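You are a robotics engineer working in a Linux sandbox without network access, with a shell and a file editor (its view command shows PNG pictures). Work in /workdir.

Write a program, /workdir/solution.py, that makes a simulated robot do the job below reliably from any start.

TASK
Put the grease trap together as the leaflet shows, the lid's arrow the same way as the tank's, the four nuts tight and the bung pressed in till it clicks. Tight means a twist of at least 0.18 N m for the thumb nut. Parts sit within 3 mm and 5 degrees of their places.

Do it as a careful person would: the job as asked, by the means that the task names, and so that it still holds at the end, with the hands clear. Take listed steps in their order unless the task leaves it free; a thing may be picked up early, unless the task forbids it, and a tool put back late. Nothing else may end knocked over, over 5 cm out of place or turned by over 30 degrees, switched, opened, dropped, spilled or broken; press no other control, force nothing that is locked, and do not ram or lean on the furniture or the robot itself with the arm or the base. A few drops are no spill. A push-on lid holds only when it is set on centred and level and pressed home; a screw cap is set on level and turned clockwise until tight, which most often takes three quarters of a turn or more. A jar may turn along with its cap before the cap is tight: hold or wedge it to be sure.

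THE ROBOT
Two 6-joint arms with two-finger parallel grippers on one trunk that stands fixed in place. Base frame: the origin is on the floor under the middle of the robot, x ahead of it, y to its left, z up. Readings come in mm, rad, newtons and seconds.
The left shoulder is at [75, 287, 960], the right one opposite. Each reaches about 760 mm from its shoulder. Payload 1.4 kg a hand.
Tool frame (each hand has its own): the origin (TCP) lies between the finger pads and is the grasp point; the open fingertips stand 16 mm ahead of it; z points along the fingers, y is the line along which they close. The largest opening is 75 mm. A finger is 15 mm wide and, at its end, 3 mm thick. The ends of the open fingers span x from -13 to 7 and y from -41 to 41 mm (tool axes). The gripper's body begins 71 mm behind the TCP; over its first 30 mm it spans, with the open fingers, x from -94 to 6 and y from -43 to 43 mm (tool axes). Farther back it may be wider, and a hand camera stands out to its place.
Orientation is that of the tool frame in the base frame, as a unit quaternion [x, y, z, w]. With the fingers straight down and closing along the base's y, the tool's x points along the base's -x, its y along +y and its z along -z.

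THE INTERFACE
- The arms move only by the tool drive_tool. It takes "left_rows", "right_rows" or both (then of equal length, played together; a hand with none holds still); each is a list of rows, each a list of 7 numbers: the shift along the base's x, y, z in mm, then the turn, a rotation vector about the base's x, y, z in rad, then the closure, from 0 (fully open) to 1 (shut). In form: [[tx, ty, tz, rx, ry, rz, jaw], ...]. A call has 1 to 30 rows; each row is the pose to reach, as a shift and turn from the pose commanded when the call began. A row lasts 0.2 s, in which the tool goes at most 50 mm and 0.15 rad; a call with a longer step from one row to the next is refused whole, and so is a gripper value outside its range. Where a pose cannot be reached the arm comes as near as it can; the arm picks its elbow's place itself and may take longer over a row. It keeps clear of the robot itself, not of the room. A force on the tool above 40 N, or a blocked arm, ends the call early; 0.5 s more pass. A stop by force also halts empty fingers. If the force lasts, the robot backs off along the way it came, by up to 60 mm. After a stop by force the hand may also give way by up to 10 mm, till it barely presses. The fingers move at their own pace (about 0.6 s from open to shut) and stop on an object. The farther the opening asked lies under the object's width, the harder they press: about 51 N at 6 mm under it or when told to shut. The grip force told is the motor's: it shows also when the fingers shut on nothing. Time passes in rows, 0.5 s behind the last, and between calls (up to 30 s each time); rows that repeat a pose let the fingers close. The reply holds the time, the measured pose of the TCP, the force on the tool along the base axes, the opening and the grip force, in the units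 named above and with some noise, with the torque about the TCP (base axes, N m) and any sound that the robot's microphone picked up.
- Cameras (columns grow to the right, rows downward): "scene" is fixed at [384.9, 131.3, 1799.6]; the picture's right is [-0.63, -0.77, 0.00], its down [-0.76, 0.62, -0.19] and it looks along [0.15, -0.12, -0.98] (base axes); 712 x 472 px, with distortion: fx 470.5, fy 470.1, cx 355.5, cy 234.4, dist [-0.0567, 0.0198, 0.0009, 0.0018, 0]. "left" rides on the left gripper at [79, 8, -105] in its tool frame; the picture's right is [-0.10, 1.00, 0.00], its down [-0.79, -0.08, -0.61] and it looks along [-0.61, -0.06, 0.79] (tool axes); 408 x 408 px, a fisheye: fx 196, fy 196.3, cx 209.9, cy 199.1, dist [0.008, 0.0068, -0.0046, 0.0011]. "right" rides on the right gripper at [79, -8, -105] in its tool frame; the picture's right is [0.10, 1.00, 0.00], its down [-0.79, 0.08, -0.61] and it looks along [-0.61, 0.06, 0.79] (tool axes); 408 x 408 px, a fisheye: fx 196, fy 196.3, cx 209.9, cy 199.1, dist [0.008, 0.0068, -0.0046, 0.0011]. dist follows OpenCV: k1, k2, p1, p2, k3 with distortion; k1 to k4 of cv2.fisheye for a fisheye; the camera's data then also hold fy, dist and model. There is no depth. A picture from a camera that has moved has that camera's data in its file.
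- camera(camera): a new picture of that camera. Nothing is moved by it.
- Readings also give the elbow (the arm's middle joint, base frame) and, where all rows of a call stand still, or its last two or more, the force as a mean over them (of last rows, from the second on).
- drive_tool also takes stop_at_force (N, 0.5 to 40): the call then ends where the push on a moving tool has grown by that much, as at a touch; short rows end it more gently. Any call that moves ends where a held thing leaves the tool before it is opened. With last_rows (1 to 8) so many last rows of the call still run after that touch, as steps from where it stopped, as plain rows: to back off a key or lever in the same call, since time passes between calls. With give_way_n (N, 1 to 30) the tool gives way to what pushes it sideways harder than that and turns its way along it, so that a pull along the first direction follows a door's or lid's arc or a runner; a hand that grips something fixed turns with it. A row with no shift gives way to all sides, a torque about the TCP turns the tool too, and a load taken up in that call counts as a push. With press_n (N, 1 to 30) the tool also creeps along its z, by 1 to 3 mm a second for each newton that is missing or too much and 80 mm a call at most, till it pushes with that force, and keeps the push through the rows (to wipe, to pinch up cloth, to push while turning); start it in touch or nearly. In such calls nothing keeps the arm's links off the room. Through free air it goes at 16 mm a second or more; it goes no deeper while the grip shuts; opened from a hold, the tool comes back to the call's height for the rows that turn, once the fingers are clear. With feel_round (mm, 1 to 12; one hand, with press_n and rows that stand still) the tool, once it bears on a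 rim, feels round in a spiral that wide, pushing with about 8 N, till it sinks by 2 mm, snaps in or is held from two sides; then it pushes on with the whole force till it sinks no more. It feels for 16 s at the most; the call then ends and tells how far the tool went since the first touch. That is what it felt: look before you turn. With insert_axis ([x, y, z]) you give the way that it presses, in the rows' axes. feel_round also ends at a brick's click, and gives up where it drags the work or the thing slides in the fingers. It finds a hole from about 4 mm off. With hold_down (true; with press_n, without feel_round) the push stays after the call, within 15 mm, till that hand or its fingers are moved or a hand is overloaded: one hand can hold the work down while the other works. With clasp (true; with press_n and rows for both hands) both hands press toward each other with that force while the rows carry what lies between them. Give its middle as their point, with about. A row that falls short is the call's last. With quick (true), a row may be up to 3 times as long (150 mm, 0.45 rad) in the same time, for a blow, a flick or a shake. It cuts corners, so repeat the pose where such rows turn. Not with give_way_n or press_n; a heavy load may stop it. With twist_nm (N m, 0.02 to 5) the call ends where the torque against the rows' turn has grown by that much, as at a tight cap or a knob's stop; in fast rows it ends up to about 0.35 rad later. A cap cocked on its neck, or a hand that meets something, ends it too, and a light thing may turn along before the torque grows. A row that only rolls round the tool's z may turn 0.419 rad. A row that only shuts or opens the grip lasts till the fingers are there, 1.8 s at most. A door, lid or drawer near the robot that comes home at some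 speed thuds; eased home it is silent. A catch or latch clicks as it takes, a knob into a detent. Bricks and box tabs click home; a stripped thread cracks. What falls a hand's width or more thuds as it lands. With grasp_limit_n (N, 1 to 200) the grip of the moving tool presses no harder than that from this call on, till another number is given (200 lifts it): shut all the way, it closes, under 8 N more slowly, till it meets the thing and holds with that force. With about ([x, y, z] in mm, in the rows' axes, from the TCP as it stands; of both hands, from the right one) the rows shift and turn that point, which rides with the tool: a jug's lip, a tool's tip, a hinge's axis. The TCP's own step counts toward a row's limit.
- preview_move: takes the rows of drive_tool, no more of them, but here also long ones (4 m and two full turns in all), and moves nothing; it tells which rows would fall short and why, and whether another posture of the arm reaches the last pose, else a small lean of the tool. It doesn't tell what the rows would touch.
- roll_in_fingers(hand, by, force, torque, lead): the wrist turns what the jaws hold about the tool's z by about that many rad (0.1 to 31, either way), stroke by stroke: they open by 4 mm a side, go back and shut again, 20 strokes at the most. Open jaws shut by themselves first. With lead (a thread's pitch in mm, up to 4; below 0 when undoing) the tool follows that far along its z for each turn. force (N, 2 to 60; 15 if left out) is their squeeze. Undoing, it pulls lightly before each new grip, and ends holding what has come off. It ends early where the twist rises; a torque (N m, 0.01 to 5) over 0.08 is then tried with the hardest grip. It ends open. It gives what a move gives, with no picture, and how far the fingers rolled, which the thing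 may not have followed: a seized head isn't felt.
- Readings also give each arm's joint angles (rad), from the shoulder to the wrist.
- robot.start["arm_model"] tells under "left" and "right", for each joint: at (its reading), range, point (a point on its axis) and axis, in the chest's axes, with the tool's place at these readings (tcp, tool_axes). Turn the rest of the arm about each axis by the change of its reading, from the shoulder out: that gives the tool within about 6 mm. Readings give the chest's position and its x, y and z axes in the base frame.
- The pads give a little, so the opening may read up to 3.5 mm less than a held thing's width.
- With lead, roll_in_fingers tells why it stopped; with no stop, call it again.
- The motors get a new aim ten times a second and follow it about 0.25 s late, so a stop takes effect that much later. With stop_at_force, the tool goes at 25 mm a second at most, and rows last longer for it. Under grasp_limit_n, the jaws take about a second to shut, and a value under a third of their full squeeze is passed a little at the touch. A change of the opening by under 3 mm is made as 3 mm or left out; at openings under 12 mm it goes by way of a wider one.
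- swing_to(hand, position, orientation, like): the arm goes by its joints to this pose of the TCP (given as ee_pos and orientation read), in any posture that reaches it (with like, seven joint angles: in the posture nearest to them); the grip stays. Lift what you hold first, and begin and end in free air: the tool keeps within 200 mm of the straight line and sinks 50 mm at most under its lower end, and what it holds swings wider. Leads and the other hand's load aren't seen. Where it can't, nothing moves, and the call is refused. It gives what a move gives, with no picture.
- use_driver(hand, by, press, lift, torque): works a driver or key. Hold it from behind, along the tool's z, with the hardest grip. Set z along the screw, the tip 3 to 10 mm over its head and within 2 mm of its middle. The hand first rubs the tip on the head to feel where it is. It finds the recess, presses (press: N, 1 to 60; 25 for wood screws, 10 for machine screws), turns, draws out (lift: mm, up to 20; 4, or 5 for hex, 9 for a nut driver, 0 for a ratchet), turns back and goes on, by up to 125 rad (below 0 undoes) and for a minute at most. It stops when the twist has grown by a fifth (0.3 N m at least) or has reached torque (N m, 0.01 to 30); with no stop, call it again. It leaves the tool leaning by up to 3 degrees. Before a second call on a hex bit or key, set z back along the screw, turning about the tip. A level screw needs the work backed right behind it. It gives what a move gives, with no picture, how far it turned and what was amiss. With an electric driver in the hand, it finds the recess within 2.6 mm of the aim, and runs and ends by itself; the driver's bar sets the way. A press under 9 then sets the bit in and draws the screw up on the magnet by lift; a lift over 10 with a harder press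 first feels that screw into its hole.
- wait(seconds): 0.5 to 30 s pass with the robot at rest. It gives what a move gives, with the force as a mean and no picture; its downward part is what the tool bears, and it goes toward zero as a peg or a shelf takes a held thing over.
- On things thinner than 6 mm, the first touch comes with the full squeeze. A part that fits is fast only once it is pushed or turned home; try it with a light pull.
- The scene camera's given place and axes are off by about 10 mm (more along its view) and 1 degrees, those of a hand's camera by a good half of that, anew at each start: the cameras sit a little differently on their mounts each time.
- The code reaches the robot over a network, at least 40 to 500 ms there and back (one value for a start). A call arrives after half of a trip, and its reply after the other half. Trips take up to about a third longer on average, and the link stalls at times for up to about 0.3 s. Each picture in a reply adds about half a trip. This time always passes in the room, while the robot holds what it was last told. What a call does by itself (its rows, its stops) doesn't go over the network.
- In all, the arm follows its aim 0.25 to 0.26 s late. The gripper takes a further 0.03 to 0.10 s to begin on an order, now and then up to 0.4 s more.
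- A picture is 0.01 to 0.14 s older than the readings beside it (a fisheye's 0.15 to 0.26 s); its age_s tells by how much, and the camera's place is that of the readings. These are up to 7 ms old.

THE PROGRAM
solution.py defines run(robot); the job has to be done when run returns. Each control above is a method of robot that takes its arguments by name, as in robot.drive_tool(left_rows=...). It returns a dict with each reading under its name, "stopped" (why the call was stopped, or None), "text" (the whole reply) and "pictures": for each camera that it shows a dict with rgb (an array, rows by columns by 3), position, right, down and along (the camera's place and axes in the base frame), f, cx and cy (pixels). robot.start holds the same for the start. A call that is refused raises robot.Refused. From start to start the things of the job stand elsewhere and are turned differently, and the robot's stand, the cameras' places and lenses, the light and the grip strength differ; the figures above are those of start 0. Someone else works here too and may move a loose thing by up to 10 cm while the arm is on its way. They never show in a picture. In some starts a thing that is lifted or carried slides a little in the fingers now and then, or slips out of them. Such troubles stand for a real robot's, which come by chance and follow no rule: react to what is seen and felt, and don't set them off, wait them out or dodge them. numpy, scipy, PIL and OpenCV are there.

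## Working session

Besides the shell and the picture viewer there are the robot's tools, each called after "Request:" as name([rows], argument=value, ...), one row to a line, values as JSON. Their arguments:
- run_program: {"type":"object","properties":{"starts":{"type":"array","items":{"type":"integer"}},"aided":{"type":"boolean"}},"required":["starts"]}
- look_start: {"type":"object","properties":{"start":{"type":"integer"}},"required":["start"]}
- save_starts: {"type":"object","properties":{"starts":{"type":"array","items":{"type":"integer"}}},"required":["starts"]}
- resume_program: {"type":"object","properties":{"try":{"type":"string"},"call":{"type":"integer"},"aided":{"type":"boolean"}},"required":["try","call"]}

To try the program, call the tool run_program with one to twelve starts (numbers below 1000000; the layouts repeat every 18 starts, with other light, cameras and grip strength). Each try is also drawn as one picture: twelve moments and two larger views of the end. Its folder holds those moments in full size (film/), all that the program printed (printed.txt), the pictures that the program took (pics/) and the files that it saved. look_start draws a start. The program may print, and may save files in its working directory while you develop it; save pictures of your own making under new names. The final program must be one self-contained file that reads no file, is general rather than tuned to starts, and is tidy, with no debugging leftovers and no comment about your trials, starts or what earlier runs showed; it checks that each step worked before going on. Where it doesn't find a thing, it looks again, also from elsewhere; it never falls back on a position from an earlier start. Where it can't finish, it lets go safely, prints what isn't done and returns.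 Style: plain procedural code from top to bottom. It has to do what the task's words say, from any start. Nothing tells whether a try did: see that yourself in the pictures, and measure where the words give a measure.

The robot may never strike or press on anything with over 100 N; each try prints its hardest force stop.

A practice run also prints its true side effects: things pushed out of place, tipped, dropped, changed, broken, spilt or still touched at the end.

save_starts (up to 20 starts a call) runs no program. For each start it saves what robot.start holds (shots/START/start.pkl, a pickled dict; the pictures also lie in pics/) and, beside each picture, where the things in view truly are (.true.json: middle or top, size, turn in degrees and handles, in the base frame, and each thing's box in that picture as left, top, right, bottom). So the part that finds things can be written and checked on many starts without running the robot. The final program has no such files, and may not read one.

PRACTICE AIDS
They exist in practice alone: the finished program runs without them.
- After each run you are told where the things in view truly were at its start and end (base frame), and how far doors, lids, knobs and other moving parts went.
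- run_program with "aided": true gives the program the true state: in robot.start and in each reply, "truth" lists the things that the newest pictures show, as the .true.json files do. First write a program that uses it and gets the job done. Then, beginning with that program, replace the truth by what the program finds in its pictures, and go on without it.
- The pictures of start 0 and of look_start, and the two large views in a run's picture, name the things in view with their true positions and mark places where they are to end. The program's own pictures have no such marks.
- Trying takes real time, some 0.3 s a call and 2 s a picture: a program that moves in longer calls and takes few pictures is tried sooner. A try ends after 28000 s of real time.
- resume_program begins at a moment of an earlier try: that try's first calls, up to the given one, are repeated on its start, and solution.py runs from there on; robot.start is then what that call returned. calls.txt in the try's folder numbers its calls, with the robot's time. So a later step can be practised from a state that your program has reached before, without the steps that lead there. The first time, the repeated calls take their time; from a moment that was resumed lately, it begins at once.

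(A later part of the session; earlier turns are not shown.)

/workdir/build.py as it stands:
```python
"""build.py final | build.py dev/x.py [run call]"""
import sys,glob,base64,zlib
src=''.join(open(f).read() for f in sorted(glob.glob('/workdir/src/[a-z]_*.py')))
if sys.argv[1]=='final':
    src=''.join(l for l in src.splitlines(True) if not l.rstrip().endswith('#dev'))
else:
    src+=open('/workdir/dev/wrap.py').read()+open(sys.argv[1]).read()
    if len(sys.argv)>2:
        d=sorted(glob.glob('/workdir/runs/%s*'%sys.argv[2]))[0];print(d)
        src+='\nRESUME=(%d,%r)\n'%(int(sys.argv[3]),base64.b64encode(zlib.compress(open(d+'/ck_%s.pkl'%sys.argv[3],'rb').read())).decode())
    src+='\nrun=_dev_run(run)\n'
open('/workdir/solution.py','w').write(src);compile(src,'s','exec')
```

```bash
cd /workdir && python3 build.py final && wc solution.py && awk 'length>120' solution.py | wc -l; grep -n -i -E "truth|dev|debug|open\(|pickle|start [0-9]|trial|earlier" solution.py | head; sed -n 1,420p solution.py
```

```text
  2192  13977 103826 solution.py
0
1214:    known, trials = (S.parent[name], S.base[name], S.x.copy(), S.cov.copy()), []
1219:            trials.append((fit["score"], guess))
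1221:    if trials:
1222:        put(name, parent, max(trials, key=lambda trial: trial[0])[1], sigma)
1224:    return bool(trials)
"""Assembles the grease trap: screen, baffle, weir, strainer, pipe, lid, four thumb nuts, bung.

Lengths are in mm, angles in rad, poses are 4 x 4 matrices.  Every thing is found by fitting the
edges of its known shape to the pictures.  One Kalman filter holds the poses of the things and the
errors of the arms and cameras, so each picture also makes the next move more exact.
"""
from itertools import product

import cv2
import numpy as np
from scipy.ndimage import gaussian_filter1d
from scipy.spatial import ConvexHull
from scipy.spatial.transform import Rotation

DEG = np.pi / 180
UP = np.array([0., 0., 1.])
RANDOM = np.random.default_rng(1)


# ---------------------------------------------------------------- poses

def rot_x(a):
    c, s = np.cos(a), np.sin(a)
    return np.array([[1, 0, 0], [0, c, -s], [0, s, c]])


def rot_y(a):
    c, s = np.cos(a), np.sin(a)
    return np.array([[c, 0, s], [0, 1, 0], [-s, 0, c]])


def rot_z(a):
    c, s = np.cos(a), np.sin(a)
    return np.array([[c, -s, 0], [s, c, 0], [0, 0, 1]])


def pose(p=(0, 0, 0), R=np.eye(3)):
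    M = np.eye(4)
    M[:3, :3], M[:3, 3] = R, p
    return M


def inverse(M):
    return pose(-M[:3, :3].T @ M[:3, 3], M[:3, :3].T)


def apply(M, points):
    return np.asarray(points, float) @ M[:3, :3].T + M[:3, 3]


def nudge(v):
    """The pose that shifts by v[:3] and turns by the rotation vector v[3:]."""
    return pose(v[:3], cv2.Rodrigues(np.array(v[3:6], float))[0])


def turn_vector(R):
    return Rotation.from_matrix(R).as_rotvec()


def between(A, B):
    """The nudge, in the axes of A, that takes A to B."""
    M = inverse(A) @ B
    return np.r_[M[:3, 3], turn_vector(M[:3, :3])]


def size_of(step, lever=57):
    """A nudge's length in mm, with its turn counted at the end of a lever."""
    return np.linalg.norm(np.r_[step[:3], lever * step[3:]])


def unit(v):
    return v / (np.linalg.norm(v, axis=-1, keepdims=True) + 1e-12)


def heading(v):
    return np.arctan2(v[1], v[0])


# ---------------------------------------------------------------- shapes
# A shape has edge samples, to be found in pictures, and convex solids, which hide and obstruct.
# Sample columns: point, tangent, normals of both faces, widths of both faces, length, kind, colour.

SHARP, SMOOTH, PRINTED = 0, 1, 2
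ANY, RED, ORANGE = (0, 0, 0), (1, -.6, -.4), (.8, 0, -.8)
YELLOW, BLUE, DARK, LIGHT = (.5, .5, -1), (-1, 0, 1), (-.58, -.58, -.58), (.58, .58, .58)


def edge(a, b, n1, n2, w1, w2, kind, colour):
    length = np.linalg.norm(b - a)
    count = int(length / 2.03) + 1
    points = a + np.outer((np.arange(count) + .5) / count, b - a)
    rest = np.r_[(b - a) / length, n1, n2, w1, w2, length / count, kind, colour]
    return np.hstack([points, np.tile(rest, (count, 1))])


def rectangle(x0, x1, y0, y1, radius=0):
    corners = []
    for k, (x, y) in enumerate([(x1 - radius, y1 - radius), (x0 + radius, y1 - radius),
                                (x0 + radius, y0 + radius), (x1 - radius, y0 + radius)]):
        for a in (k + np.linspace(0, 1, 6 if radius else 1)) * np.pi / 2:
            corners.append((x + radius * np.cos(a), y + radius * np.sin(a)))
    return np.array(corners)


def circle(radius, x=0, y=0, sides=28):
    a = np.arange(sides) * 2 * np.pi / sides
    return np.c_[x + radius * np.cos(a), y + radius * np.sin(a)]


def outline_edges(outline, z0, z1, colour=ANY, top=True, bottom=True, upright=True, rim=99):
    """Edges of an upright prism; a clockwise outline is a hole, and z0 == z1 is a printed mark."""
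    ring = np.c_[outline, np.zeros(len(outline))]
    along = np.roll(ring, -1, 0) - ring
    size = np.linalg.norm(along, axis=1)
    out = np.cross(unit(along), UP)
    rim = min(rim, np.ptp(outline, axis=0).min())
    parts = []
    for k, a in enumerate(ring):
        b = a + along[k]
        if top:
            kind = PRINTED if z0 == z1 else SHARP
            parts.append(edge(a + z1 * UP, b + z1 * UP, UP, out[k], rim, z1 - z0, kind, colour))
        if bottom and z1 > z0:
            parts.append(edge(a + z0 * UP, b + z0 * UP, -UP, out[k], rim, z1 - z0, SHARP, colour))
        if upright and z1 > z0:
            kind = SMOOTH if out[k] @ out[k - 1] > .8 else SHARP
            parts.append(edge(a + z0 * UP, a + z1 * UP, out[k - 1], out[k], size[k - 1], size[k], kind, colour))
    return np.vstack(parts)


def hull(points):
    planes = ConvexHull(points).equations
    return planes[np.unique(planes.round(4), axis=0, return_index=True)[1]]


def block(outline, z0, z1):
    return hull([(x, y, z) for x, y in outline for z in (z0, z1)])


def shape(edges=(), solids=()):
    return {"edges": np.vstack([np.zeros((0, 19)), *edges]), "solids": list(solids)}


def prism(outline, z0, z1, colour=ANY, **which):
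    return shape([outline_edges(outline, z0, z1, colour, **which)],
                 [block(outline[::2] if len(outline) > 20 else outline, z0, z1)])


def mark(outline, z, colour=ANY):
    return shape([outline_edges(outline, z, z, colour)])


def rim(outline, z0, z1, width=99):
    return shape([outline_edges(outline[::-1], z0, z1, bottom=False, upright=False, rim=width)])


def walls(x0, y0, x1, y1, z0, z1):
    """Four solids that leave the middle, 2 * x0 by 2 * y0, free."""
    return shape(solids=[block(rectangle(*r), z0, z1) for r in
                         [(x0, x1, -y1, y1), (-x1, -x0, -y1, y1), (-x1, x1, y0, y1), (-x1, x1, -y1, -y0)]])


def plate(half, height, colour=ANY):
    """A thin plate; its corners count several times, as they alone show its height when it is seen edge-on."""
    part = prism(rectangle(-1.5, 1.5, -half, half), 0, height, colour)
    edges = part["edges"]
    corners = edges[abs(edges[:, 3]) > .9] * np.r_[0, np.ones(13), 2, np.ones(4)]
    return shape([edges, *[corners] * 3], part["solids"])


def notched(part, half, height, colour):
    """A plate with a notch in its lower edge."""
    _, width, top = part["edges"][:, :3].max(0)
    notch = outline_edges(rectangle(0, height, -half, half)[::-1], -1.5, 1.5, colour, upright=False)
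    edges = joined(part, placed(pose(R=rot_y(-90 * DEG)), shape([notch])))["edges"]
    return shape([edges[(abs(edges[:, 1]) > half - .1) | (edges[:, 2] > .1)]],
                 [block(rectangle(-1.5, 1.5, y0, y1), z, top)
                  for y0, y1, z in ((-width, -half, 0), (-width, width, height), (half, width, 0))])


def placed(M, part):
    edges, R = part["edges"].copy(), M[:3, :3]
    edges[:, :12] = (edges[:, :12].reshape(-1, 3) @ R.T).reshape(-1, 12)
    edges[:, :3] += M[:3, 3]
    return shape([edges], [planes @ inverse(M) for planes in part["solids"]])


def joined(*parts):
    return shape([p["edges"] for p in parts], [s for p in parts for s in p["solids"]])


# ---------------------------------------------------------------- edges in pictures

def camera_pose(picture):
    u, _, v = np.linalg.svd(np.column_stack([picture["right"], picture["down"], picture["along"]]))
    return pose(picture["position"], u @ v)


def project(picture, X):
    """Pixels of points given in the camera's frame."""
    k = picture["dist"]
    if picture.get("model") == "fisheye":
        r = np.hypot(X[..., 0], X[..., 1]) + 1e-9
        t = np.arctan2(r, X[..., 2])
        s = t * np.polyval([k[3], k[2], k[1], k[0], 1], t * t) / r
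        x, y = X[..., 0] * s, X[..., 1] * s
    else:
        a, b = X[..., 0] / X[..., 2], X[..., 1] / X[..., 2]
        r2 = a * a + b * b
        s = np.polyval([k[4], k[1], k[0], 1], r2)
        x = a * s + 2 * k[2] * a * b + k[3] * (r2 + 2 * a * a)
        y = b * s + k[2] * (r2 + 2 * b * b) + 2 * k[3] * a * b
    return np.stack([picture["cx"] + picture["f"] * x, picture["cy"] + picture["fy"] * y], -1)


def hidden(points, solids, margin):
    """Which points (camera frame) lie behind one of the solids, grown by the margin."""
    if not solids or not len(points):
        return np.zeros(len(points), bool)
    planes = np.vstack(solids)
    first = np.cumsum([0] + [len(s) for s in solids[:-1]])
    slope = points @ planes[:, :3].T + 1e-9
    t = (margin - planes[:, 3]) / slope
    enter = np.maximum.reduceat(np.where(slope < 0, t, 0), first, axis=1)
    leave = np.minimum.reduceat(np.where(slope > 0, t, 1), first, axis=1)
    return (enter < leave).any(1)


def in_picture(picture, X, uv, border=6):
    height, width = picture["rgb"].shape[:2]
    inside = (uv > border).all(-1) & (uv < (width - border, height - border)).all(-1)
    if picture.get("model") == "fisheye":
        return inside & (np.hypot(uv[..., 0] - picture["cx"], uv[..., 1] - picture["cy"]) < 1.09 * picture["f"])
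    return inside & (X[..., 2] > 0)


def visible_samples(picture, part, M, blockers, spacing=3.):
    """The samples of a shape at pose M (camera frame) that should show, about `spacing` pixels apart."""
    seen = placed(M, part)
    e = seen["edges"]
    X, kind = e[:, :3], e[:, 15]
    sight, scale = -unit(X), picture["f"] / np.linalg.norm(X, axis=1)
    face1, face2 = (sight * e[:, 6:9]).sum(1), (sight * e[:, 9:12]).sum(1)
    contour = np.where(kind == PRINTED, face1 > .08, face1 * face2 < 0)
    crease = (kind == SHARP) & (np.minimum(face1 * e[:, 12], face2 * e[:, 13]) * scale > 2.5)
    uv = project(picture, X)
    step = (project(picture, X + .1 * e[:, 3:6]) - uv) * 10
    pixels = np.linalg.norm(step, axis=1) * e[:, 14]
    ids = np.flatnonzero((contour | crease) & in_picture(picture, X, uv))
    ids = ids[np.diff(np.floor(np.cumsum(pixels[ids]) / spacing), prepend=0) > 0]
    ids = ids[~hidden(X[ids], seen["solids"], -.25)]
    ids = ids[~hidden(X[ids], blockers, 0)]
    normal = unit(step[ids]) @ [[0, 1], [-1, 0]]
    outward = np.where(kind[ids, None] == PRINTED, 0, e[ids, 6:9]) + e[ids, 9:12]
    normal *= np.sign(((project(picture, X[ids] + .1 * outward) - uv[ids]) * normal).sum(1) + 1e-12)[:, None]
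    jacobian = np.stack([((project(picture, apply(M @ nudge(d), part["edges"][ids, :3])) - uv[ids]) * normal).sum(1)
                         for d in np.eye(6) * 1e-4], 1) * 1e4
    return {"ids": ids, "uv": uv[ids], "normal": normal, "jacobian": jacobian,
            "colour": e[ids, 16:19] * contour[ids, None], "weight": np.where(contour[ids], 1, .6)}


def edge_peaks(picture, samples, reach):
    """Offsets (pixels) and strengths of the edges that cross each sample's normal."""
    if "float" not in picture:
        picture["float"] = picture["rgb"].astype(np.float32)
    r = np.arange(-reach - 3, reach + 3.01, .5)
    normal = samples["normal"][:, None]
    line = samples["uv"][:, None] + r[:, None] * normal
    profile = 0
    for k in (-1.6, -.55, .55, 1.6):
        at = (line + k * normal @ [[0, 1], [-1, 0]]).astype(np.float32)
        profile = profile + cv2.remap(picture["float"], at, None, cv2.INTER_LINEAR, borderMode=cv2.BORDER_REPLICATE) / 4
    slope = gaussian_filter1d(profile, 1.3, axis=1, order=1) * 2
    signed = np.maximum(-(slope * samples["colour"][:, None]).sum(2), 0)
    e = np.where(samples["colour"].any(1)[:, None], signed, np.linalg.norm(slope, axis=2))
    before, here, after = e[:, 5:-7], e[:, 6:-6], e[:, 7:-5]
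    peak = (here > before) & (here >= after)
    offset = r[6:-6] + np.where(peak, .25 * (after - before) / (2 * here - before - after + 1e-6), 0)
    strongest = cv2.dilate(e, np.ones((1, 17), np.uint8))[:, 6:-6]
    strength = peak * here ** 2 / (here ** 2 + 5. ** 2) * np.sqrt(here / (strongest + 1e-6))
    order = np.argsort(-strength, axis=1)[:, :3 + reach // 2]
    return np.take_along_axis(offset, order, 1), np.take_along_axis(strength, order, 1)


def edge_odds(offset, strength, shift, blur, reach):
    """How much likelier than clutter each peak is for a sample that lies `shift` along its normal."""
    clutter = (strength.sum(-1, keepdims=True) + 1) / (2 * reach + 6)
    return strength * np.exp(-.5 * ((offset - shift) / blur) ** 2) / (2.5 * blur * clutter)


def search_edges(picture, samples, mean, cov):
    """Tries many nudges around the expected one and gives the best few that differ."""
    J = samples["jacobian"]
    spread = np.sqrt(np.quantile(((J @ cov) * J).sum(1), .97))
    reach = int(np.clip(3.5 * spread + 3, 5, 60))
    offset, strength = edge_peaks(picture, samples, reach)
    grid = np.arange(-reach, reach + .01, .5)
    prior, metric, worth = np.linalg.inv(cov), J.T @ J / len(J), min(.3, 60 / len(J))
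    tries = mean + np.vstack([np.zeros(6), RANDOM.multivariate_normal(np.zeros(6), 1.5 * cov, 3000)])
    blur = max(spread / 4, 1.2)
    for level in range(12):
        odds = edge_odds(offset[:, None], strength[:, None], grid[None, :, None], blur, reach).sum(2)
        table = np.pad(np.log(.4 + odds) * samples["weight"][:, None], ((0, 0), (1, 1)), constant_values=-.5)
        cells = np.clip(np.rint(2 * (tries @ J.T + reach)).astype(int) + 1, 0, len(grid) + 1)
        score = worth * table[np.arange(len(J)), cells].sum(1) - .5 * (((tries - mean) @ prior) * (tries - mean)).sum(1)
        order, best = np.argsort(-score)[:600], []
        while len(order) and len(best) < 12:
            best.append(tries[order[0]])
            apart = tries[order] - best[-1]
            order = order[((apart @ metric) * apart).sum(1) > (1.2 * blur) ** 2]
        if blur <= 1.2 and level >= 2:
            break
        local = np.linalg.inv(prior + metric / (.6 * blur) ** 2)
        steps = RANDOM.multivariate_normal(np.zeros(6), local, 120) * np.linspace(0, 1.3, 120)[:, None]
        tries = (np.array(best)[:, None] + steps).reshape(-1, 6)
        blur = max(blur * .75, 1.2)
    return best[:4]


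def refine_edges(picture, part, expected, M, prior, blockers):
    """Settles the pose M on the nearest edges; None if too little of the shape shows."""
    for blurs in ((1.6, 1.3, 1.1, 1.), (.9, .8, .7, .7, .7)):
        samples = visible_samples(picture, part, M, blockers)
        J, step = samples["jacobian"], np.zeros(6)
        if len(J) < 8:
            return None
        offset, strength = edge_peaks(picture, samples, 5)
        worth, away = min(.3, 60 / len(J)), between(expected, M)
        for blur in blurs:
            odds = edge_odds(offset, strength, (J @ step)[:, None], blur, 5)
            match = odds.sum(1) / (.4 + odds.sum(1))
            target = (odds * offset).sum(1) / (odds.sum(1) + 1e-9)
            weight = match * samples["weight"] * worth / .5 ** 2
            information = (J.T * weight) @ J
            pull = (J.T * weight) @ target
            step = np.linalg.solve(information + prior, pull - prior @ away)
        M = M @ nudge(step)
    away = between(expected, M)
    return {"pose": M, "information": information, "pull": pull - information @ step, "count": len(J),
            "match": np.average(match, weights=samples["weight"]),
            "score": worth * np.log(.4 + odds.sum(1)) @ samples["weight"] - .5 * away @ prior @ away}


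def fit_shape(picture, part, expected, cov, blockers):
    """Finds a shape near its expected pose (camera frame); cov is that of a nudge in its own axes."""
    samples = visible_samples(picture, part, expected, blockers, 4.)
    if len(samples["ids"]) < 8:
        return None
    prior = np.linalg.inv(cov)
    fits = [refine_edges(picture, part, expected, expected @ nudge(v), prior, blockers)
            for v in search_edges(picture, samples, np.zeros(6), cov)]
    return max(filter(None, fits), key=lambda fit: fit["score"], default=None)


# ---------------------------------------------------------------- the things of the job
# Each frame has its origin in the middle of the thing's underside; the arrows of tank and lid are +x.

FLANGE_TOP, STUD_TOP, RIB_TOP, TANK_FLOOR, SPIGOT_TOP, LID_THICKNESS = 114, 132, 106, 18, 38, 6
WALL = np.array([109, 64])
STUDS = [(-108, 74), (108, 74), (108, -74), (-108, -74)]
SLOT_X = {"screen": -35, "baffle": 10, "weir": 55}
PLATE_HEIGHT, HALF_PLATE = {"screen": 90, "baffle": 92, "weir": 72}, 60.8
RACK_X = {"screen": 290, "baffle": 190, "weir": 240}
STRAINER_X, SPIGOT_X, BUNG_HOLE_X, BUNG_PLUG, THREAD_PITCH = -73, 84, 80, 6.2, 1
NUTS = ["nut 1", "nut 2", "nut 3", "nut 4"]
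FACING_FRONT = rot_x(90 * DEG)
SIEVE = mark(rectangle(11.2, 78.8, -49.4, 49.4), 1.5, DARK)
LID_LABEL = mark(rectangle(-60.2, 60.2, -60.2, -29.9), LID_THICKNESS, YELLOW)

SHAPES = {
    "trunk": prism(rectangle(-110, 185, -455, 455), 815, 880),  # the plate under the arms, well grown
    "board": joined(mark(rectangle(-359.5, 359.5, -139.3, 139.3, 8), 0),
                    shape(solids=[block(rectangle(-360, 360, -140, 140), -12, 0),
                                  block(circle(13, 115, -105, 12), 0, 4)]),
                    shape(solids=[block(rectangle(x - 8, x + 8, 4, 128), 0, 17) for x in RACK_X.values()])),
    "tank": joined(
        mark(rectangle(-122, 122, -86, 86, 8), FLANGE_TOP),
        rim(rectangle(-107, 107, -62, 62), TANK_FLOOR, FLANGE_TOP, 15),
        walls(107, 62, 122, 86, FLANGE_TOP - 3, FLANGE_TOP),
        walls(107, 62, 109.5, 64.5, 14, FLANGE_TOP - 2),
        shape([outline_edges(rectangle(-109.2, 109.2, -64, 64), 13, FLANGE_TOP - 3, top=False)],
              [block(rectangle(-108, 108, -63, 63), 14, TANK_FLOOR)]),
        placed(pose((0, -65.2, 0), FACING_FRONT), mark(rectangle(-60, 60, 58.9, 88.6), 0, YELLOW)),
        placed(pose((0, 0, 84), rot_y(-90 * DEG)), prism(circle(19.8), 109.5, 132)),
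        placed(pose((0, 0, 40), rot_y(90 * DEG)), prism(circle(19.3), 109.5, 132.3, DARK)),
        shape(solids=[block(rectangle(x - 5, x + 5, y - 5, y + 5), TANK_FLOOR, RIB_TOP)
                      for x in SLOT_X.values() for y in (-57, 57)]),
        prism(circle(10.3, SPIGOT_X), TANK_FLOOR, SPIGOT_TOP, bottom=False),
        *[prism(circle(2.8, x, y, 16), FLANGE_TOP, STUD_TOP) for x, y in STUDS]),
    "screen": joined(plate(HALF_PLATE, PLATE_HEIGHT["screen"]),
                     *[placed(pose(R=rot_z(turn) @ rot_y(-90 * DEG)), SIEVE) for turn in (0, np.pi)]),
    "baffle": notched(plate(HALF_PLATE, PLATE_HEIGHT["baffle"], BLUE), 45, 28, BLUE),
    "weir": plate(HALF_PLATE, PLATE_HEIGHT["weir"], YELLOW),
    "strainer": joined(shape([outline_edges(rectangle(-57.6, 57.6, -28.6, 28.6), 0, 78, rim=2.5)]),
                       rim(rectangle(-55.2, 55.2, -26, 26), 0, 78, 2.5),
                       shape(solids=[block(rectangle(-57.6, 57.6, -28.6, 28.6), 0, 78)]),
                       prism(rectangle(-5.8, 5.8, -25.5, 25.5), 78, 91.5, bottom=False)),
    "pipe": joined(prism(circle(13.9), 0, 80), rim(circle(10.9), 0, 80, 3)),
    "lid": joined(prism(rectangle(-121.8, 121.8, -85.8, 85.8, 8), 0, LID_THICKNESS),
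                  prism(rectangle(-38.5, 38.5, -7.3, 7.3), LID_THICKNESS, 31.6),
                  LID_LABEL,
                  rim(circle(11.3, BUNG_HOLE_X), 0, LID_THICKNESS),
                  *[rim(circle(3.5, x, y, 12), 0, LID_THICKNESS) for x, y in STUDS]),
    "bung": joined(prism(circle(9.1), .5, BUNG_PLUG, ORANGE, top=False, upright=False),
                   prism(circle(14.4), BUNG_PLUG, 10.5, ORANGE), prism(circle(8.5), 10.5, 24, bottom=False)),
    **{nut: joined(prism(circle(13.25), 5.5, 18, RED), prism(circle(7.8), 0, 5.5, RED, top=False),
                   mark(circle(3, sides=12), 18, DARK)) for nut in NUTS},
}
# Down in the dark tank, only the strainer's bright rim and its handle show.
STRAINER_IN_TANK = joined(mark(rectangle(-58.5, 58.5, -29, 29), 78.9, LIGHT),
                          mark(rectangle(-55.2, 55.2, -25.7, 25.7)[::-1], 78.9, LIGHT),
                          shape(solids=[block(rectangle(-57.6, 57.6, -28.6, 28.6), 0, 78.9)]),
                          prism(rectangle(-5.8, 5.8, -25.5, 25.5), 78.9, 92, bottom=False))
CLOSED_TANK = joined(SHAPES["tank"], placed(pose((0, 0, FLANGE_TOP)), SHAPES["lid"]))

# Where the parts board keeps each part.  This only tells where to look first.
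BOARD_PLACE = {"tank": pose((0, 42, 0)), "strainer": pose((215, -75, 0)), "pipe": pose((325, -75, 0)),
               "lid": pose((-262, 0, 0), rot_z(90 * DEG)), "bung": pose((115, -105, 1)),
               **{name: pose((x, 66, 0)) for name, x in RACK_X.items()},
               **{nut: pose((-125 + 60 * k, -105, 0)) for k, nut in enumerate(NUTS)}}
```

```bash
cd /workdir && sed -n 420,900p solution.py
```

```text
               **{nut: pose((-125 + 60 * k, -105, 0)) for k, nut in enumerate(NUTS)}}
# Free places on the board, to set a part down for a new grip.
SPARE_PLACE = {**BOARD_PLACE, "pipe": pose((275, -75, 0)), "bung": pose((65, -100, 0))}
PLATE_SPOTS = [(154, 35, 0), (160, 66, 0), (215, 40, 0), (215, 66, 0), (265, 66, 0)]
# The places in the tank's frame, as the leaflet shows them.
GOAL = {"strainer": pose((STRAINER_X, .4, TANK_FLOOR), rot_z(90 * DEG)), "pipe": pose((SPIGOT_X, 0, TANK_FLOOR)),
        "lid": pose((0, 0, FLANGE_TOP)), "bung": pose((BUNG_HOLE_X, 0, FLANGE_TOP + LID_THICKNESS - BUNG_PLUG)),
        **{name: pose((x, 0, TANK_FLOOR)) for name, x in SLOT_X.items()}}
WEIGHT = {"screen": 1.1, "baffle": .8, "weir": .8, "strainer": 1., "pipe": .3, "lid": 3., "bung": .1,
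          **{nut: .1 for nut in NUTS}}  # newtons


def kit_shape(places):
    return joined(SHAPES["board"], *[placed(M, SHAPES[name]) for name, M in places.items()])


# ---------------------------------------------------------------- the arms

HANDS = ("left", "right")
SIDE, OTHER = {"left": 1, "right": -1}, {"left": "right", "right": "left"}
JOINT_LOW = np.array([-2.583, -1.535, .035, -1.535, .035, -2.059])
JOINT_HIGH = np.array([3.019, 2.059, 3.054, 1.535, 3.106, 2.059])
STIFFNESS = np.array([80, 80, 80, 10, 10, 10.])  # N m per rad
FRICTION = np.array([5, 15, 14, 9, 8, 8.]) / 1000  # how far a joint trails its command
JERK = np.array([1.2, 2.5, 3.5, 4, 2.5, 2]) / 1000  # by how much a joint misses a small step
JOINT_SETS = np.array(list(np.ndindex(*[2] * 6)))[1:]
UPPER_ARM, FOREARM, ELBOW_KINK = 264, np.hypot(245, 60), np.arctan2(60, 245)
FLIP = np.diag([-1., 1, -1])
FULL_OPENING = 75
# A finger, from tip to root: z, outer face, and z, x, y of its slanted far edge; y counts from the pad.
FINGER = np.array([(14.8, 3., 14.8, -2.3, -.4), (6.8, 4.2, 6.8, -11.7, -.1), (-1.2, 5.5, -1.2, -19.7, .3),
                   (-13.2, 7.8, -11.2, -27.8, .7), (-25.2, 12.7, -21.2, -35.9, 1.1),
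                   (-37.2, 17.5, -31.2, -44.2, 1.5), (-49.2, 22.2, -41.2, -52.9, 2.)])
FINGER_FRONT = 7.4


def shoulder(hand):
    return np.array([60, 300 * SIDE[hand], 960.])


def arm_chain(hand, q):
    """The tool's pose, and a point on and the direction of each joint's axis."""
    s = SIDE[hand]
    R0 = rot_z(-s * q[0])
    R1 = R0 @ rot_y(q[1])
    R2 = R1 @ rot_y(q[2] - np.pi / 2)
    R3 = R2 @ rot_y(q[3] - np.pi / 2)
    R4 = R3 @ rot_x(s * (q[4] - np.pi / 2))
    R5 = R4 @ rot_z(s * q[5])
    points = np.cumsum([shoulder(hand), R0 @ (20, 0, 0), R1 @ (0, 0, UPPER_ARM), R2 @ (245, 0, 60),
                        R3 @ (0, 0, -74), np.zeros(3)], axis=0)
    axes = np.array([-s * UP, R0[:, 1], R0[:, 1], R0[:, 1], s * R3[:, 0], s * R4[:, 2]])
    return pose(points[5] + R5 @ (-44, 0, -166.3), R5 @ FLIP), points, axes


def arm_jacobian(hand, q, point=None):
    """Shift of a point (the TCP if none) and turn of the tool for each joint's turn, in base axes."""
    tool, points, axes = arm_chain(hand, q)
    return np.hstack([np.cross(axes, (tool[:3, 3] if point is None else point) - points), axes]).T


def arm_joints(hand, tool, least_bend=0.):
    """The joint angles for a tool pose, and how far the arm must stretch (516 at the most)."""
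    s = SIDE[hand]
    wrist = apply(tool, (-44, 0, -166.3)) - shoulder(hand)
    bearing = heading(wrist)
    M = rot_z(-bearing) @ tool[:3, :3] @ FLIP
    pitch = np.arctan2(M[0, 2], M[2, 2])
    x, z = np.hypot(wrist[0], wrist[1]) - 20 + 74 * np.sin(pitch), wrist[2] + 74 * np.cos(pitch)
    stretch = np.hypot(x, z)
    cosine = (stretch ** 2 - UPPER_ARM ** 2 - FOREARM ** 2) / (2 * UPPER_ARM * FOREARM)
    bend = np.arccos(np.clip(cosine, -1, np.cos(least_bend)))
    lift = np.arctan2(x, z) - np.arctan2(FOREARM * np.sin(bend), UPPER_ARM + FOREARM * np.cos(bend))
    return np.array([-s * bearing, lift, bend + ELBOW_KINK, pitch + np.pi - lift - bend - ELBOW_KINK,
                     np.pi / 2 - s * np.arcsin(np.clip(M[1, 2], -1, 1)), s * np.arctan2(M[1, 0], M[1, 1])]), stretch


def own_weight_torque(hand, q):
    tool, points, axes = arm_chain(hand, q)
    middles = np.vstack([points[0], (points[1:4] + points[2:5]) / 2, points[5], apply(tool, (-44, 0, -90))])
    weights = np.array([0, 14.4, 9.8, 4.6, 3.9, 7.8]) / 1000
    levers = np.triu(np.ones((6, 6))) * weights @ middles - points * np.cumsum(weights[::-1])[::-1, None]
    return (np.cross(levers, -UP) * axes).sum(1)


def tool_axes(bearing, tilt):
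    """Fingers tilted from straight down toward the bearing, closing level, with the camera behind."""
    return rot_z(bearing) @ rot_y(-tilt) @ FLIP


def finger_outline(opening):
    """The fingers' edges as the hand's camera sees them."""
    edges, front = [], np.array([1., 0, 0])
    for s in (1, -1):
        out = np.array([0, s, 0.])
        outer = np.c_[np.full(7, FINGER_FRONT), s * (opening / 2 + FINGER[:, 1]), FINGER[:, 0]]
        far = np.c_[FINGER[:, 3], s * (opening / 2 + FINGER[:, 4]), FINGER[:, 2]]
        tip = np.array([FINGER_FRONT, far[0, 1], far[0, 2]])
        edges += [edge(a, b, front, out, 9, 9, PRINTED, ANY) for a, b in zip([tip, *outer], outer)]
        edges += [edge(a, b, -out, -front, 9, 9, PRINTED, ANY) for a, b in zip([tip, *far[:-2]], far)]
    return shape(edges)


def gripper_solids(opening):
    """What hides things from the hand's own camera, a little grown."""
    solids = [block(rectangle(-100, 11, -50, 50), -200, -62), block(rectangle(-100, 11, -62, 62), -75, -56)]
    sections = [(17, 4.5, -4), (-13, 9.5, -32), (-56, 27, -72)]
    for s in (1, -1):
        for pair in zip(sections, sections[1:]):
            solids.append(hull([(x, s * (opening / 2 + y), z) for z, thick, far in pair
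                                for x in (far, 9) for y in (-1, thick)]))
    return solids


def arm_solids(hand, q):
    """What an arm hides from the scene camera, well grown."""
    tool, points, _ = arm_chain(hand, q)
    spine = [*points[1:5], apply(tool, (-20, 0, -40)), apply(tool, (70, 0, -120))]
    cube = 55 * (2 * np.array(list(np.ndindex(2, 2, 2))) - 1)
    return [hull(np.vstack([a + cube, b + cube])) for a, b in zip(spine, spine[1:])]


def spread_points(corners, step):
    """Points about `step` apart on all lines between the given corners."""
    corners = np.array(corners, float)
    return np.vstack([np.linspace(a, b, int(np.linalg.norm(b - a) / step) + 2)
                      for k, a in enumerate(corners) for b in corners[:k]])


def finger_points():
    points = []
    for z in np.r_[16:-47:-3.5, -53:-72:-9]:
        far = np.interp(-z, np.r_[-FINGER[:4, 2], 46], np.r_[FINGER[:4, 3], -92])
        thick = np.interp(-z, -FINGER[:, 0], FINGER[:, 1])
        points += [(x, y, z) for x in np.linspace(far, FINGER_FRONT, 5 + int(-far / 30)) for y in (0, thick)]
    return np.array(points)


def body_points():
    """Points on the gripper's body, its motors, the camera and the camera's rod."""
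    ring = circle(1, sides=10)
    camera = [(x, y, z) for x, z in circle(16, 90, -127, 4) for y in (-20, -7, 7, 20)]
    return np.vstack([spread_points([(x, y, z) for x in (-94, 6) for y in (-43, 43)], 9) for z in (-71, -86, -101)]
                     + [np.c_[ring * r + (-44, 0), np.full(10, z)] for r, z in ((31, -125), (40, -150), (45, -185))]
                     + [camera, np.linspace((-15, 0, -126), (75, 0, -126), 12)])


FINGER_POINTS, BODY_POINTS = finger_points(), body_points()


# ---------------------------------------------------------------- what is known, and how well

class S:
    """The state of the run."""


ARM_SIGMA = {"base": np.array([13, 13, 10, .015, .015, .015]), "offset": np.full(6, .05), "gain": np.full(6, .008),
             "sag": np.array([.01, 3, 4, 8, 8, .01]) / 1000, "backlash": np.full(6, .001), "give": np.full(6, .03),
             "play": np.array([1.3, 1.2, 1.3, 2, 2.5, 2.5]) / 1000, "tool": np.array([1, 1, 2, .008, .008, .001]),
             "mount": np.array([4, 4, 8.5, .008, .008, .008])}
JOINT_ERRORS = ("offset", "gain", "sag", "backlash", "give", "play")
MIDDLE_JOINTS = np.array([0, .6, 1.3, .7, 1.57, 0])
SLOTS = {key: slice(6 * k, 6 * k + 6) for k, key in enumerate(
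    [(hand, what) for hand in HANDS for what in ARM_SIGMA] + ["scene", *SHAPES])}
GOOD_MATCH = .7
ON_SUPPORT = (2, 2, .3, .2 * DEG, .2 * DEG, 1 * DEG)
SET_DOWN = (3.5, 3.5, .5, .3 * DEG, .3 * DEG, 2 * DEG)


class Trouble(Exception):
    """A step did not work; the text says what went wrong."""


def reset_slot(key, sigma):
    k = SLOTS[key]
    S.x[k], S.cov[k, :], S.cov[:, k] = 0, 0, 0
    S.cov[k, k] = np.diag(np.square(sigma))


def take_reply(reply):
    """Notes the readings; the play of a joint that has moved is less well known."""
    S.reply = reply
    for hand in HANDS:
        read = pose(reply[hand + "_ee_pos"], Rotation.from_quat(reply[hand + "_orientation"]).as_matrix())
        q = np.array(reply[hand + "_joint angles"])[[0, 1, 3, 4, 5, 6]]
        tool = arm_chain(hand, q)[0]
        trust = np.array([8, 8, 8, 1200, 1200, 1200.])
        gap = np.r_[read[:3, 3] - tool[:3, 3], turn_vector(read[:3, :3] @ tool[:3, :3].T)] * trust
        J = arm_jacobian(hand, q) * trust[:, None]
        q = q + np.linalg.solve(J.T @ J + 1000. ** 2 * np.eye(6), J.T @ gap)
        k, keep = SLOTS[hand, "play"], np.exp(-np.maximum(abs(q - S.q.get(hand, q)) - .001, 0) / .1)
        S.x[k] *= keep
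        S.cov[k, :] *= keep[:, None]
        S.cov[:, k] *= keep
        S.cov[k, k] += np.diag((1 - keep ** 2) * ARM_SIGMA["play"] ** 2)
        S.q[hand], S.opening[hand] = q, reply[hand + "_opening"]
        S.read[hand] = read
        S.aim.setdefault(hand, read)
        S.lag[hand] = trailing(hand)


def held_by(hand):
    return next((name for name, parent in S.parent.items() if parent == hand), None)


def load_torque(hand, q):
    """Joint torques (N m) from the weight of what the hand carries."""
    name = held_by(hand)
    if name is None:
        return np.zeros(6)
    middle = apply(arm_chain(hand, q)[0], local_pose(name)[:3, 3])
    return -WEIGHT[name] / 1000 * arm_jacobian(hand, q, middle)[2]


def trailing(hand):
    """How far each joint trails its command, beyond what the load explains."""
    return arm_joints(hand, S.aim[hand])[0] - S.q[hand] + load_torque(hand, S.q[hand]) / STIFFNESS


def joint_error(hand, q, x, lag):
    """How far the true joint angles lie from the readings q, while the joints trail their commands by the lag."""
    offset, gain, sag, backlash, give, play = (x[SLOTS[hand, what]] for what in JOINT_ERRORS)
    torque = own_weight_torque(hand, q) + load_torque(hand, q)
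    return offset + gain * (q - MIDDLE_JOINTS) + sag * torque + backlash * np.tanh(lag / .003) + give * lag + play


def base_error(hand, x):
    return pose(shoulder(hand)) @ nudge(x[SLOTS[hand, "base"]]) @ pose(-shoulder(hand))


def true_joints(hand, tool):
    """The true joint angles and the arm's stretch for a true pose of the tool."""
    tool = inverse(base_error(hand, S.x)) @ tool @ inverse(nudge(S.x[SLOTS[hand, "tool"]]))
    return arm_joints(hand, tool, .26)


def local_pose(name, x=None):
    return S.base[name] @ nudge((S.x if x is None else x)[SLOTS[name]])


def where(name, x=None):
    """The true pose, in the base frame, of a thing or of a hand's tool."""
    x = S.x if x is None else x
    if name in HANDS:
        q = S.q[name] + joint_error(name, S.q[name], x, S.lag[name])
        return base_error(name, x) @ arm_chain(name, q)[0] @ nudge(x[SLOTS[name, "tool"]])
    parent = S.parent[name]
    return local_pose(name, x) if parent is None else where(parent, x) @ local_pose(name, x)


def camera_at(camera, x=None):
    x = S.x if x is None else x
    if camera == "scene":
        return S.base["scene"] @ nudge(x[SLOTS["scene"]])
    return where(camera, x) @ S.base[camera] @ nudge(x[SLOTS[camera, "mount"]])


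def put(name, parent, world_pose, sigma=ON_SUPPORT):
    """Notes that a thing now stands on, or is held by, the parent."""
    base = world_pose if parent is None else inverse(where(parent)) @ world_pose
    S.parent[name], S.base[name] = parent, base
    reset_slot(name, sigma)


def loosen(name, sigma, frame=np.eye(4)):
    """Allows that a thing has shifted since it was last seen; sigma is meant in the given frame of the thing."""
    R = frame[:3, :3]
    A = np.block([[R, np.cross(frame[:3, 3], R.T).T], [np.zeros((3, 3)), R]]) * sigma
    S.cov[SLOTS[name], SLOTS[name]] += A @ A.T


def linearise(camera, name, x):
    """The pose of a thing in a camera's frame, and how it changes with the state."""
    keys, link = ["scene"] if camera == "scene" else [(camera, what) for what in ARM_SIGMA], name
    while link is not None:
        keys += [(link, what) for what in ARM_SIGMA] if link in HANDS else [link]
        link = S.parent.get(link)
    seen = inverse(camera_at(camera, x)) @ where(name, x)
    H = np.zeros((6, len(x)))
    for i in {i for key in keys for i in range(SLOTS[key].start, SLOTS[key].stop)}:
        shifted = x.copy()
        shifted[i] += 1e-5
        H[:, i] = between(seen, inverse(camera_at(camera, shifted)) @ where(name, shifted)) / 1e-5
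    return seen, H


def absorb(camera, name, fit, seen, H, doubt=1):
    """Kalman update by one fit, which is never trusted beyond a small floor."""
    floor = np.diag(np.square([.25, .25, .25, .002, .002, .002])) * doubt ** 2
    soften = np.linalg.inv(np.eye(6) + fit["information"] @ floor)
    information, pull = soften @ fit["information"], soften @ fit["pull"]
    x = S.x
    for again in (True, False):
        gain = S.cov @ H.T @ np.linalg.inv(np.eye(6) + information @ H @ S.cov @ H.T)
        away = between(seen, fit["pose"])
        x = S.x + gain @ (information @ (away + H @ (x - S.x)) + pull)
        if not again or np.linalg.norm(away[3:]) < .02:
            break
        seen, H = linearise(camera, name, x)
    S.x, S.cov = x, S.cov - gain @ information @ H @ S.cov
    S.cov = (S.cov + S.cov.T) / 2


# ---------------------------------------------------------------- looking

def snapshot(camera):
    """A picture; if a hand's camera has crept on since the last readings, another one after a pause."""
    for _ in range(3):
        picture = {**S.robot.camera(camera=camera)["pictures"][camera], "camera": camera}
        if camera == "scene":
            break
        mount = inverse(S.read[camera]) @ camera_pose(picture)
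        crept = size_of(between(S.mount[camera], mount), 200)
        S.mount[camera] = S.mount[camera] @ nudge(between(S.mount[camera], mount) * (.3 if crept < 2.5 else .05))
        if crept < 1.6:
            break
        take_reply(S.robot.wait(seconds=.5))
    return picture


def blockers(camera, skip):
    """The solids, in the camera's frame, of the hands and of all things but the skipped ones.

    A carried thing is grown a little, so that its outline is not taken for an edge that lies just behind it."""
    eye = camera_at(camera)
    solids = [(planes - (0, 0, 0, 1.2 * (S.parent[name] in HANDS))) @ inverse(where(name)) @ eye
              for name in S.parent if name not in (*skip, "trunk") for planes in SHAPES[name]["solids"]]
    if camera == "scene":
        solids += [planes @ eye for hand in HANDS for planes in arm_solids(hand, S.q[hand])]
    else:
        solids += [planes @ inverse(where(hand)) @ eye
                   for hand in HANDS if hand not in skip for planes in gripper_solids(S.opening[hand])]
    return solids


def try_fit(picture, name, part=None, skip=()):
    """Fits a thing where it is expected, without yet believing the result."""
    camera = picture["camera"]
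    seen, H = linearise(camera, name, S.x)
    cov = H @ S.cov @ H.T + np.diag(np.square([.3, .3, .3, .002, .002, .002]))
    if name == "tank" and S.closed:
        part, skip = CLOSED_TANK, ["lid"]
    if name == "strainer" and S.parent[name] == "tank":
        part = STRAINER_IN_TANK
    fit = fit_shape(picture, part or SHAPES[name], seen, cov, blockers(camera, (name, *skip)))
    return fit, seen, H


def see(picture, name, part=None, skip=(), least=.55, doubt=1):
    """Updates the state from a thing in a picture.  True if it is there, None if too little of it could show."""
    fit, seen, H = try_fit(picture, name, part, skip)
    if fit is None or name == "tank" and S.parent["lid"] in HANDS and fit["count"] < 45:
        return None
    if fit["match"] < least:
        return False
    absorb(picture["camera"], name, fit, seen, H, doubt)
    return True


def see_again(picture, name, **how):
    """Like see, but if a thing fits poorly, allows for more play in the arm and tries again."""
    found = see(picture, name, least=GOOD_MATCH, **how)
    if found is False:
        if picture["camera"] in HANDS:
            k = SLOTS[picture["camera"], "play"]
            S.cov[k, k] += np.diag(np.square(3 * ARM_SIGMA["play"]))
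        found = see(picture, name, least=.6, **how)
    return found


def see_kit(picture):
    """Gets a camera's bearings, roughly from the board and all on it as one shape, then from the board's edges."""
    to_board = inverse(where("board"))
    places = {name: to_board @ where(name) for name in BOARD_PLACE if S.parent[name] not in HANDS}
    see_again(picture, "board", part=kit_shape(places), skip=["board", *places], doubt=3)
    see(picture, "board", least=GOOD_MATCH)


def see_fingers(picture):
    hand = picture["camera"]
    return see(picture, hand, finger_outline(S.opening[hand]), skip=SHAPES, least=.74)


def look(hand, *names):
    """Takes a picture with a hand's camera and fits the named things; tells which were found."""
    picture = snapshot(hand)
    found = {name: see_kit(picture) if name == "board" else see_again(picture, name) if name == "tank"
             else see(picture, name) for name in names}
    if held_by(hand) is None and S.opening[hand] > 35 and S.finger_looks[hand] < 6:
        S.finger_looks[hand] += bool(see_fingers(picture))
    S.picture = picture
    return found


# ---------------------------------------------------------------- room for the hand

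def solid_table(name):
    solids = SHAPES[name]["solids"]
    corners = SHAPES[name]["edges"][:, :3]
    return (np.vstack(solids), np.cumsum([0] + [len(s) for s in solids[:-1]]),
            corners.min(0) - (40, 40, 60), corners.max(0) + 60)


SOLID_TABLES = {name: solid_table(name) for name in SHAPES}
TABLE_BELOW_BOARD = 12


def obstacles(*skip):
    """The things that stand about, each with the pose that takes the base frame into its own."""
    return {name: inverse(where(name)) for name in S.parent if name not in skip and S.parent[name] not in HANDS}


def distance(points, scene):
    """How near the points come to the things of a scene or to the table; 40 stands for far."""
    nearest = min(40, points[:, 2].min() - S.table)
    for name, to_own in scene.items():
        planes, first, low, high = SOLID_TABLES[name]
        own = apply(to_own, points)
        own = own[((own > low) & (own < high)).all(1)]
        if len(own):
            depth = np.maximum.reduceat(own @ planes[:, :3].T + planes[:, 3], first, axis=1)
            nearest = min(nearest, depth.min())
    return nearest


def fingers_at(opening):
    one = FINGER_POINTS + (0, opening / 2, 0)
    return np.vstack([one, one * (1, -1, 1)])


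def hand_points(hand):
    """Points on the hand and on what it holds, in the tool's frame."""
    name = held_by(hand)
    load = [apply(local_pose(name), SHAPES[name]["edges"][::3, :3])] if name else []
    return np.vstack([fingers_at(S.opening[hand]), BODY_POINTS, *load])


def reach_margin(hand, tool):
    """Positive if the arm reaches the pose with room to spare; roughly in mm."""
    q, stretch = true_joints(hand, tool)
    q = q - S.x[SLOTS[hand, "offset"]]
    wrist = apply(tool, (-44, 0, -166.3)) - shoulder(hand)
    return min(505 - stretch, stretch - 130, 200 * (np.minimum(q - JOINT_LOW, JOINT_HIGH - q).min() - .07),
               np.hypot(wrist[0], wrist[1]) - 130)


def leaned_into_reach(hand, tool):
    """The pose itself, or else the pose leaned about the TCP as little as the arm needs."""
    across = np.cross(unit((tool[:3, 3] - shoulder(hand)) * (1, 1, 0)), UP)
    for degrees in sorted(np.arange(-60, 61, 1.5), key=abs):
        leaned = pose(tool[:3, 3], nudge(np.r_[0, 0, 0, across * degrees * DEG])[:3, :3] @ tool[:3, :3])
        if reach_margin(hand, leaned) >= -4:
            return leaned
    raise Trouble(f"the {hand} arm does not reach {tool[:3, 3].round()}")


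def raised(tool, height):
    return pose(height * UP) @ tool


# ---------------------------------------------------------------- moving

def wanted_joints(hand, tool):
    """The readings that the joints will have when the tool truly is at the pose."""
    q = true_joints(hand, tool)[0]
    return q - joint_error(hand, q - S.x[SLOTS[hand, "offset"]], S.x, 0)


def closure(opening):
    return float(np.clip(1 - opening / FULL_OPENING, 0, 1))


def drive(hand, commands, jaws=None, **options):
    """Sends one row for each commanded set of joint angles, and more where the steps are too long."""
    jaws = [S.jaw[hand]] * len(commands) if jaws is None else jaws
    steps, last, pace = [], arm_joints(hand, S.aim[hand])[0], 3 if options.get("quick") else 1
    for q, jaw in zip(commands, jaws):
        q = np.clip(q, JOINT_LOW + (.01, .01, .3, .01, .01, .01), JOINT_HIGH - .01)
        gap = between(arm_chain(hand, last)[0], arm_chain(hand, q)[0])
        size = max(np.linalg.norm(gap[:3]) / 44, np.linalg.norm(gap[3:]) / .135, abs(q - last).max() / .25)
        count = int(size / pace) + 1
```

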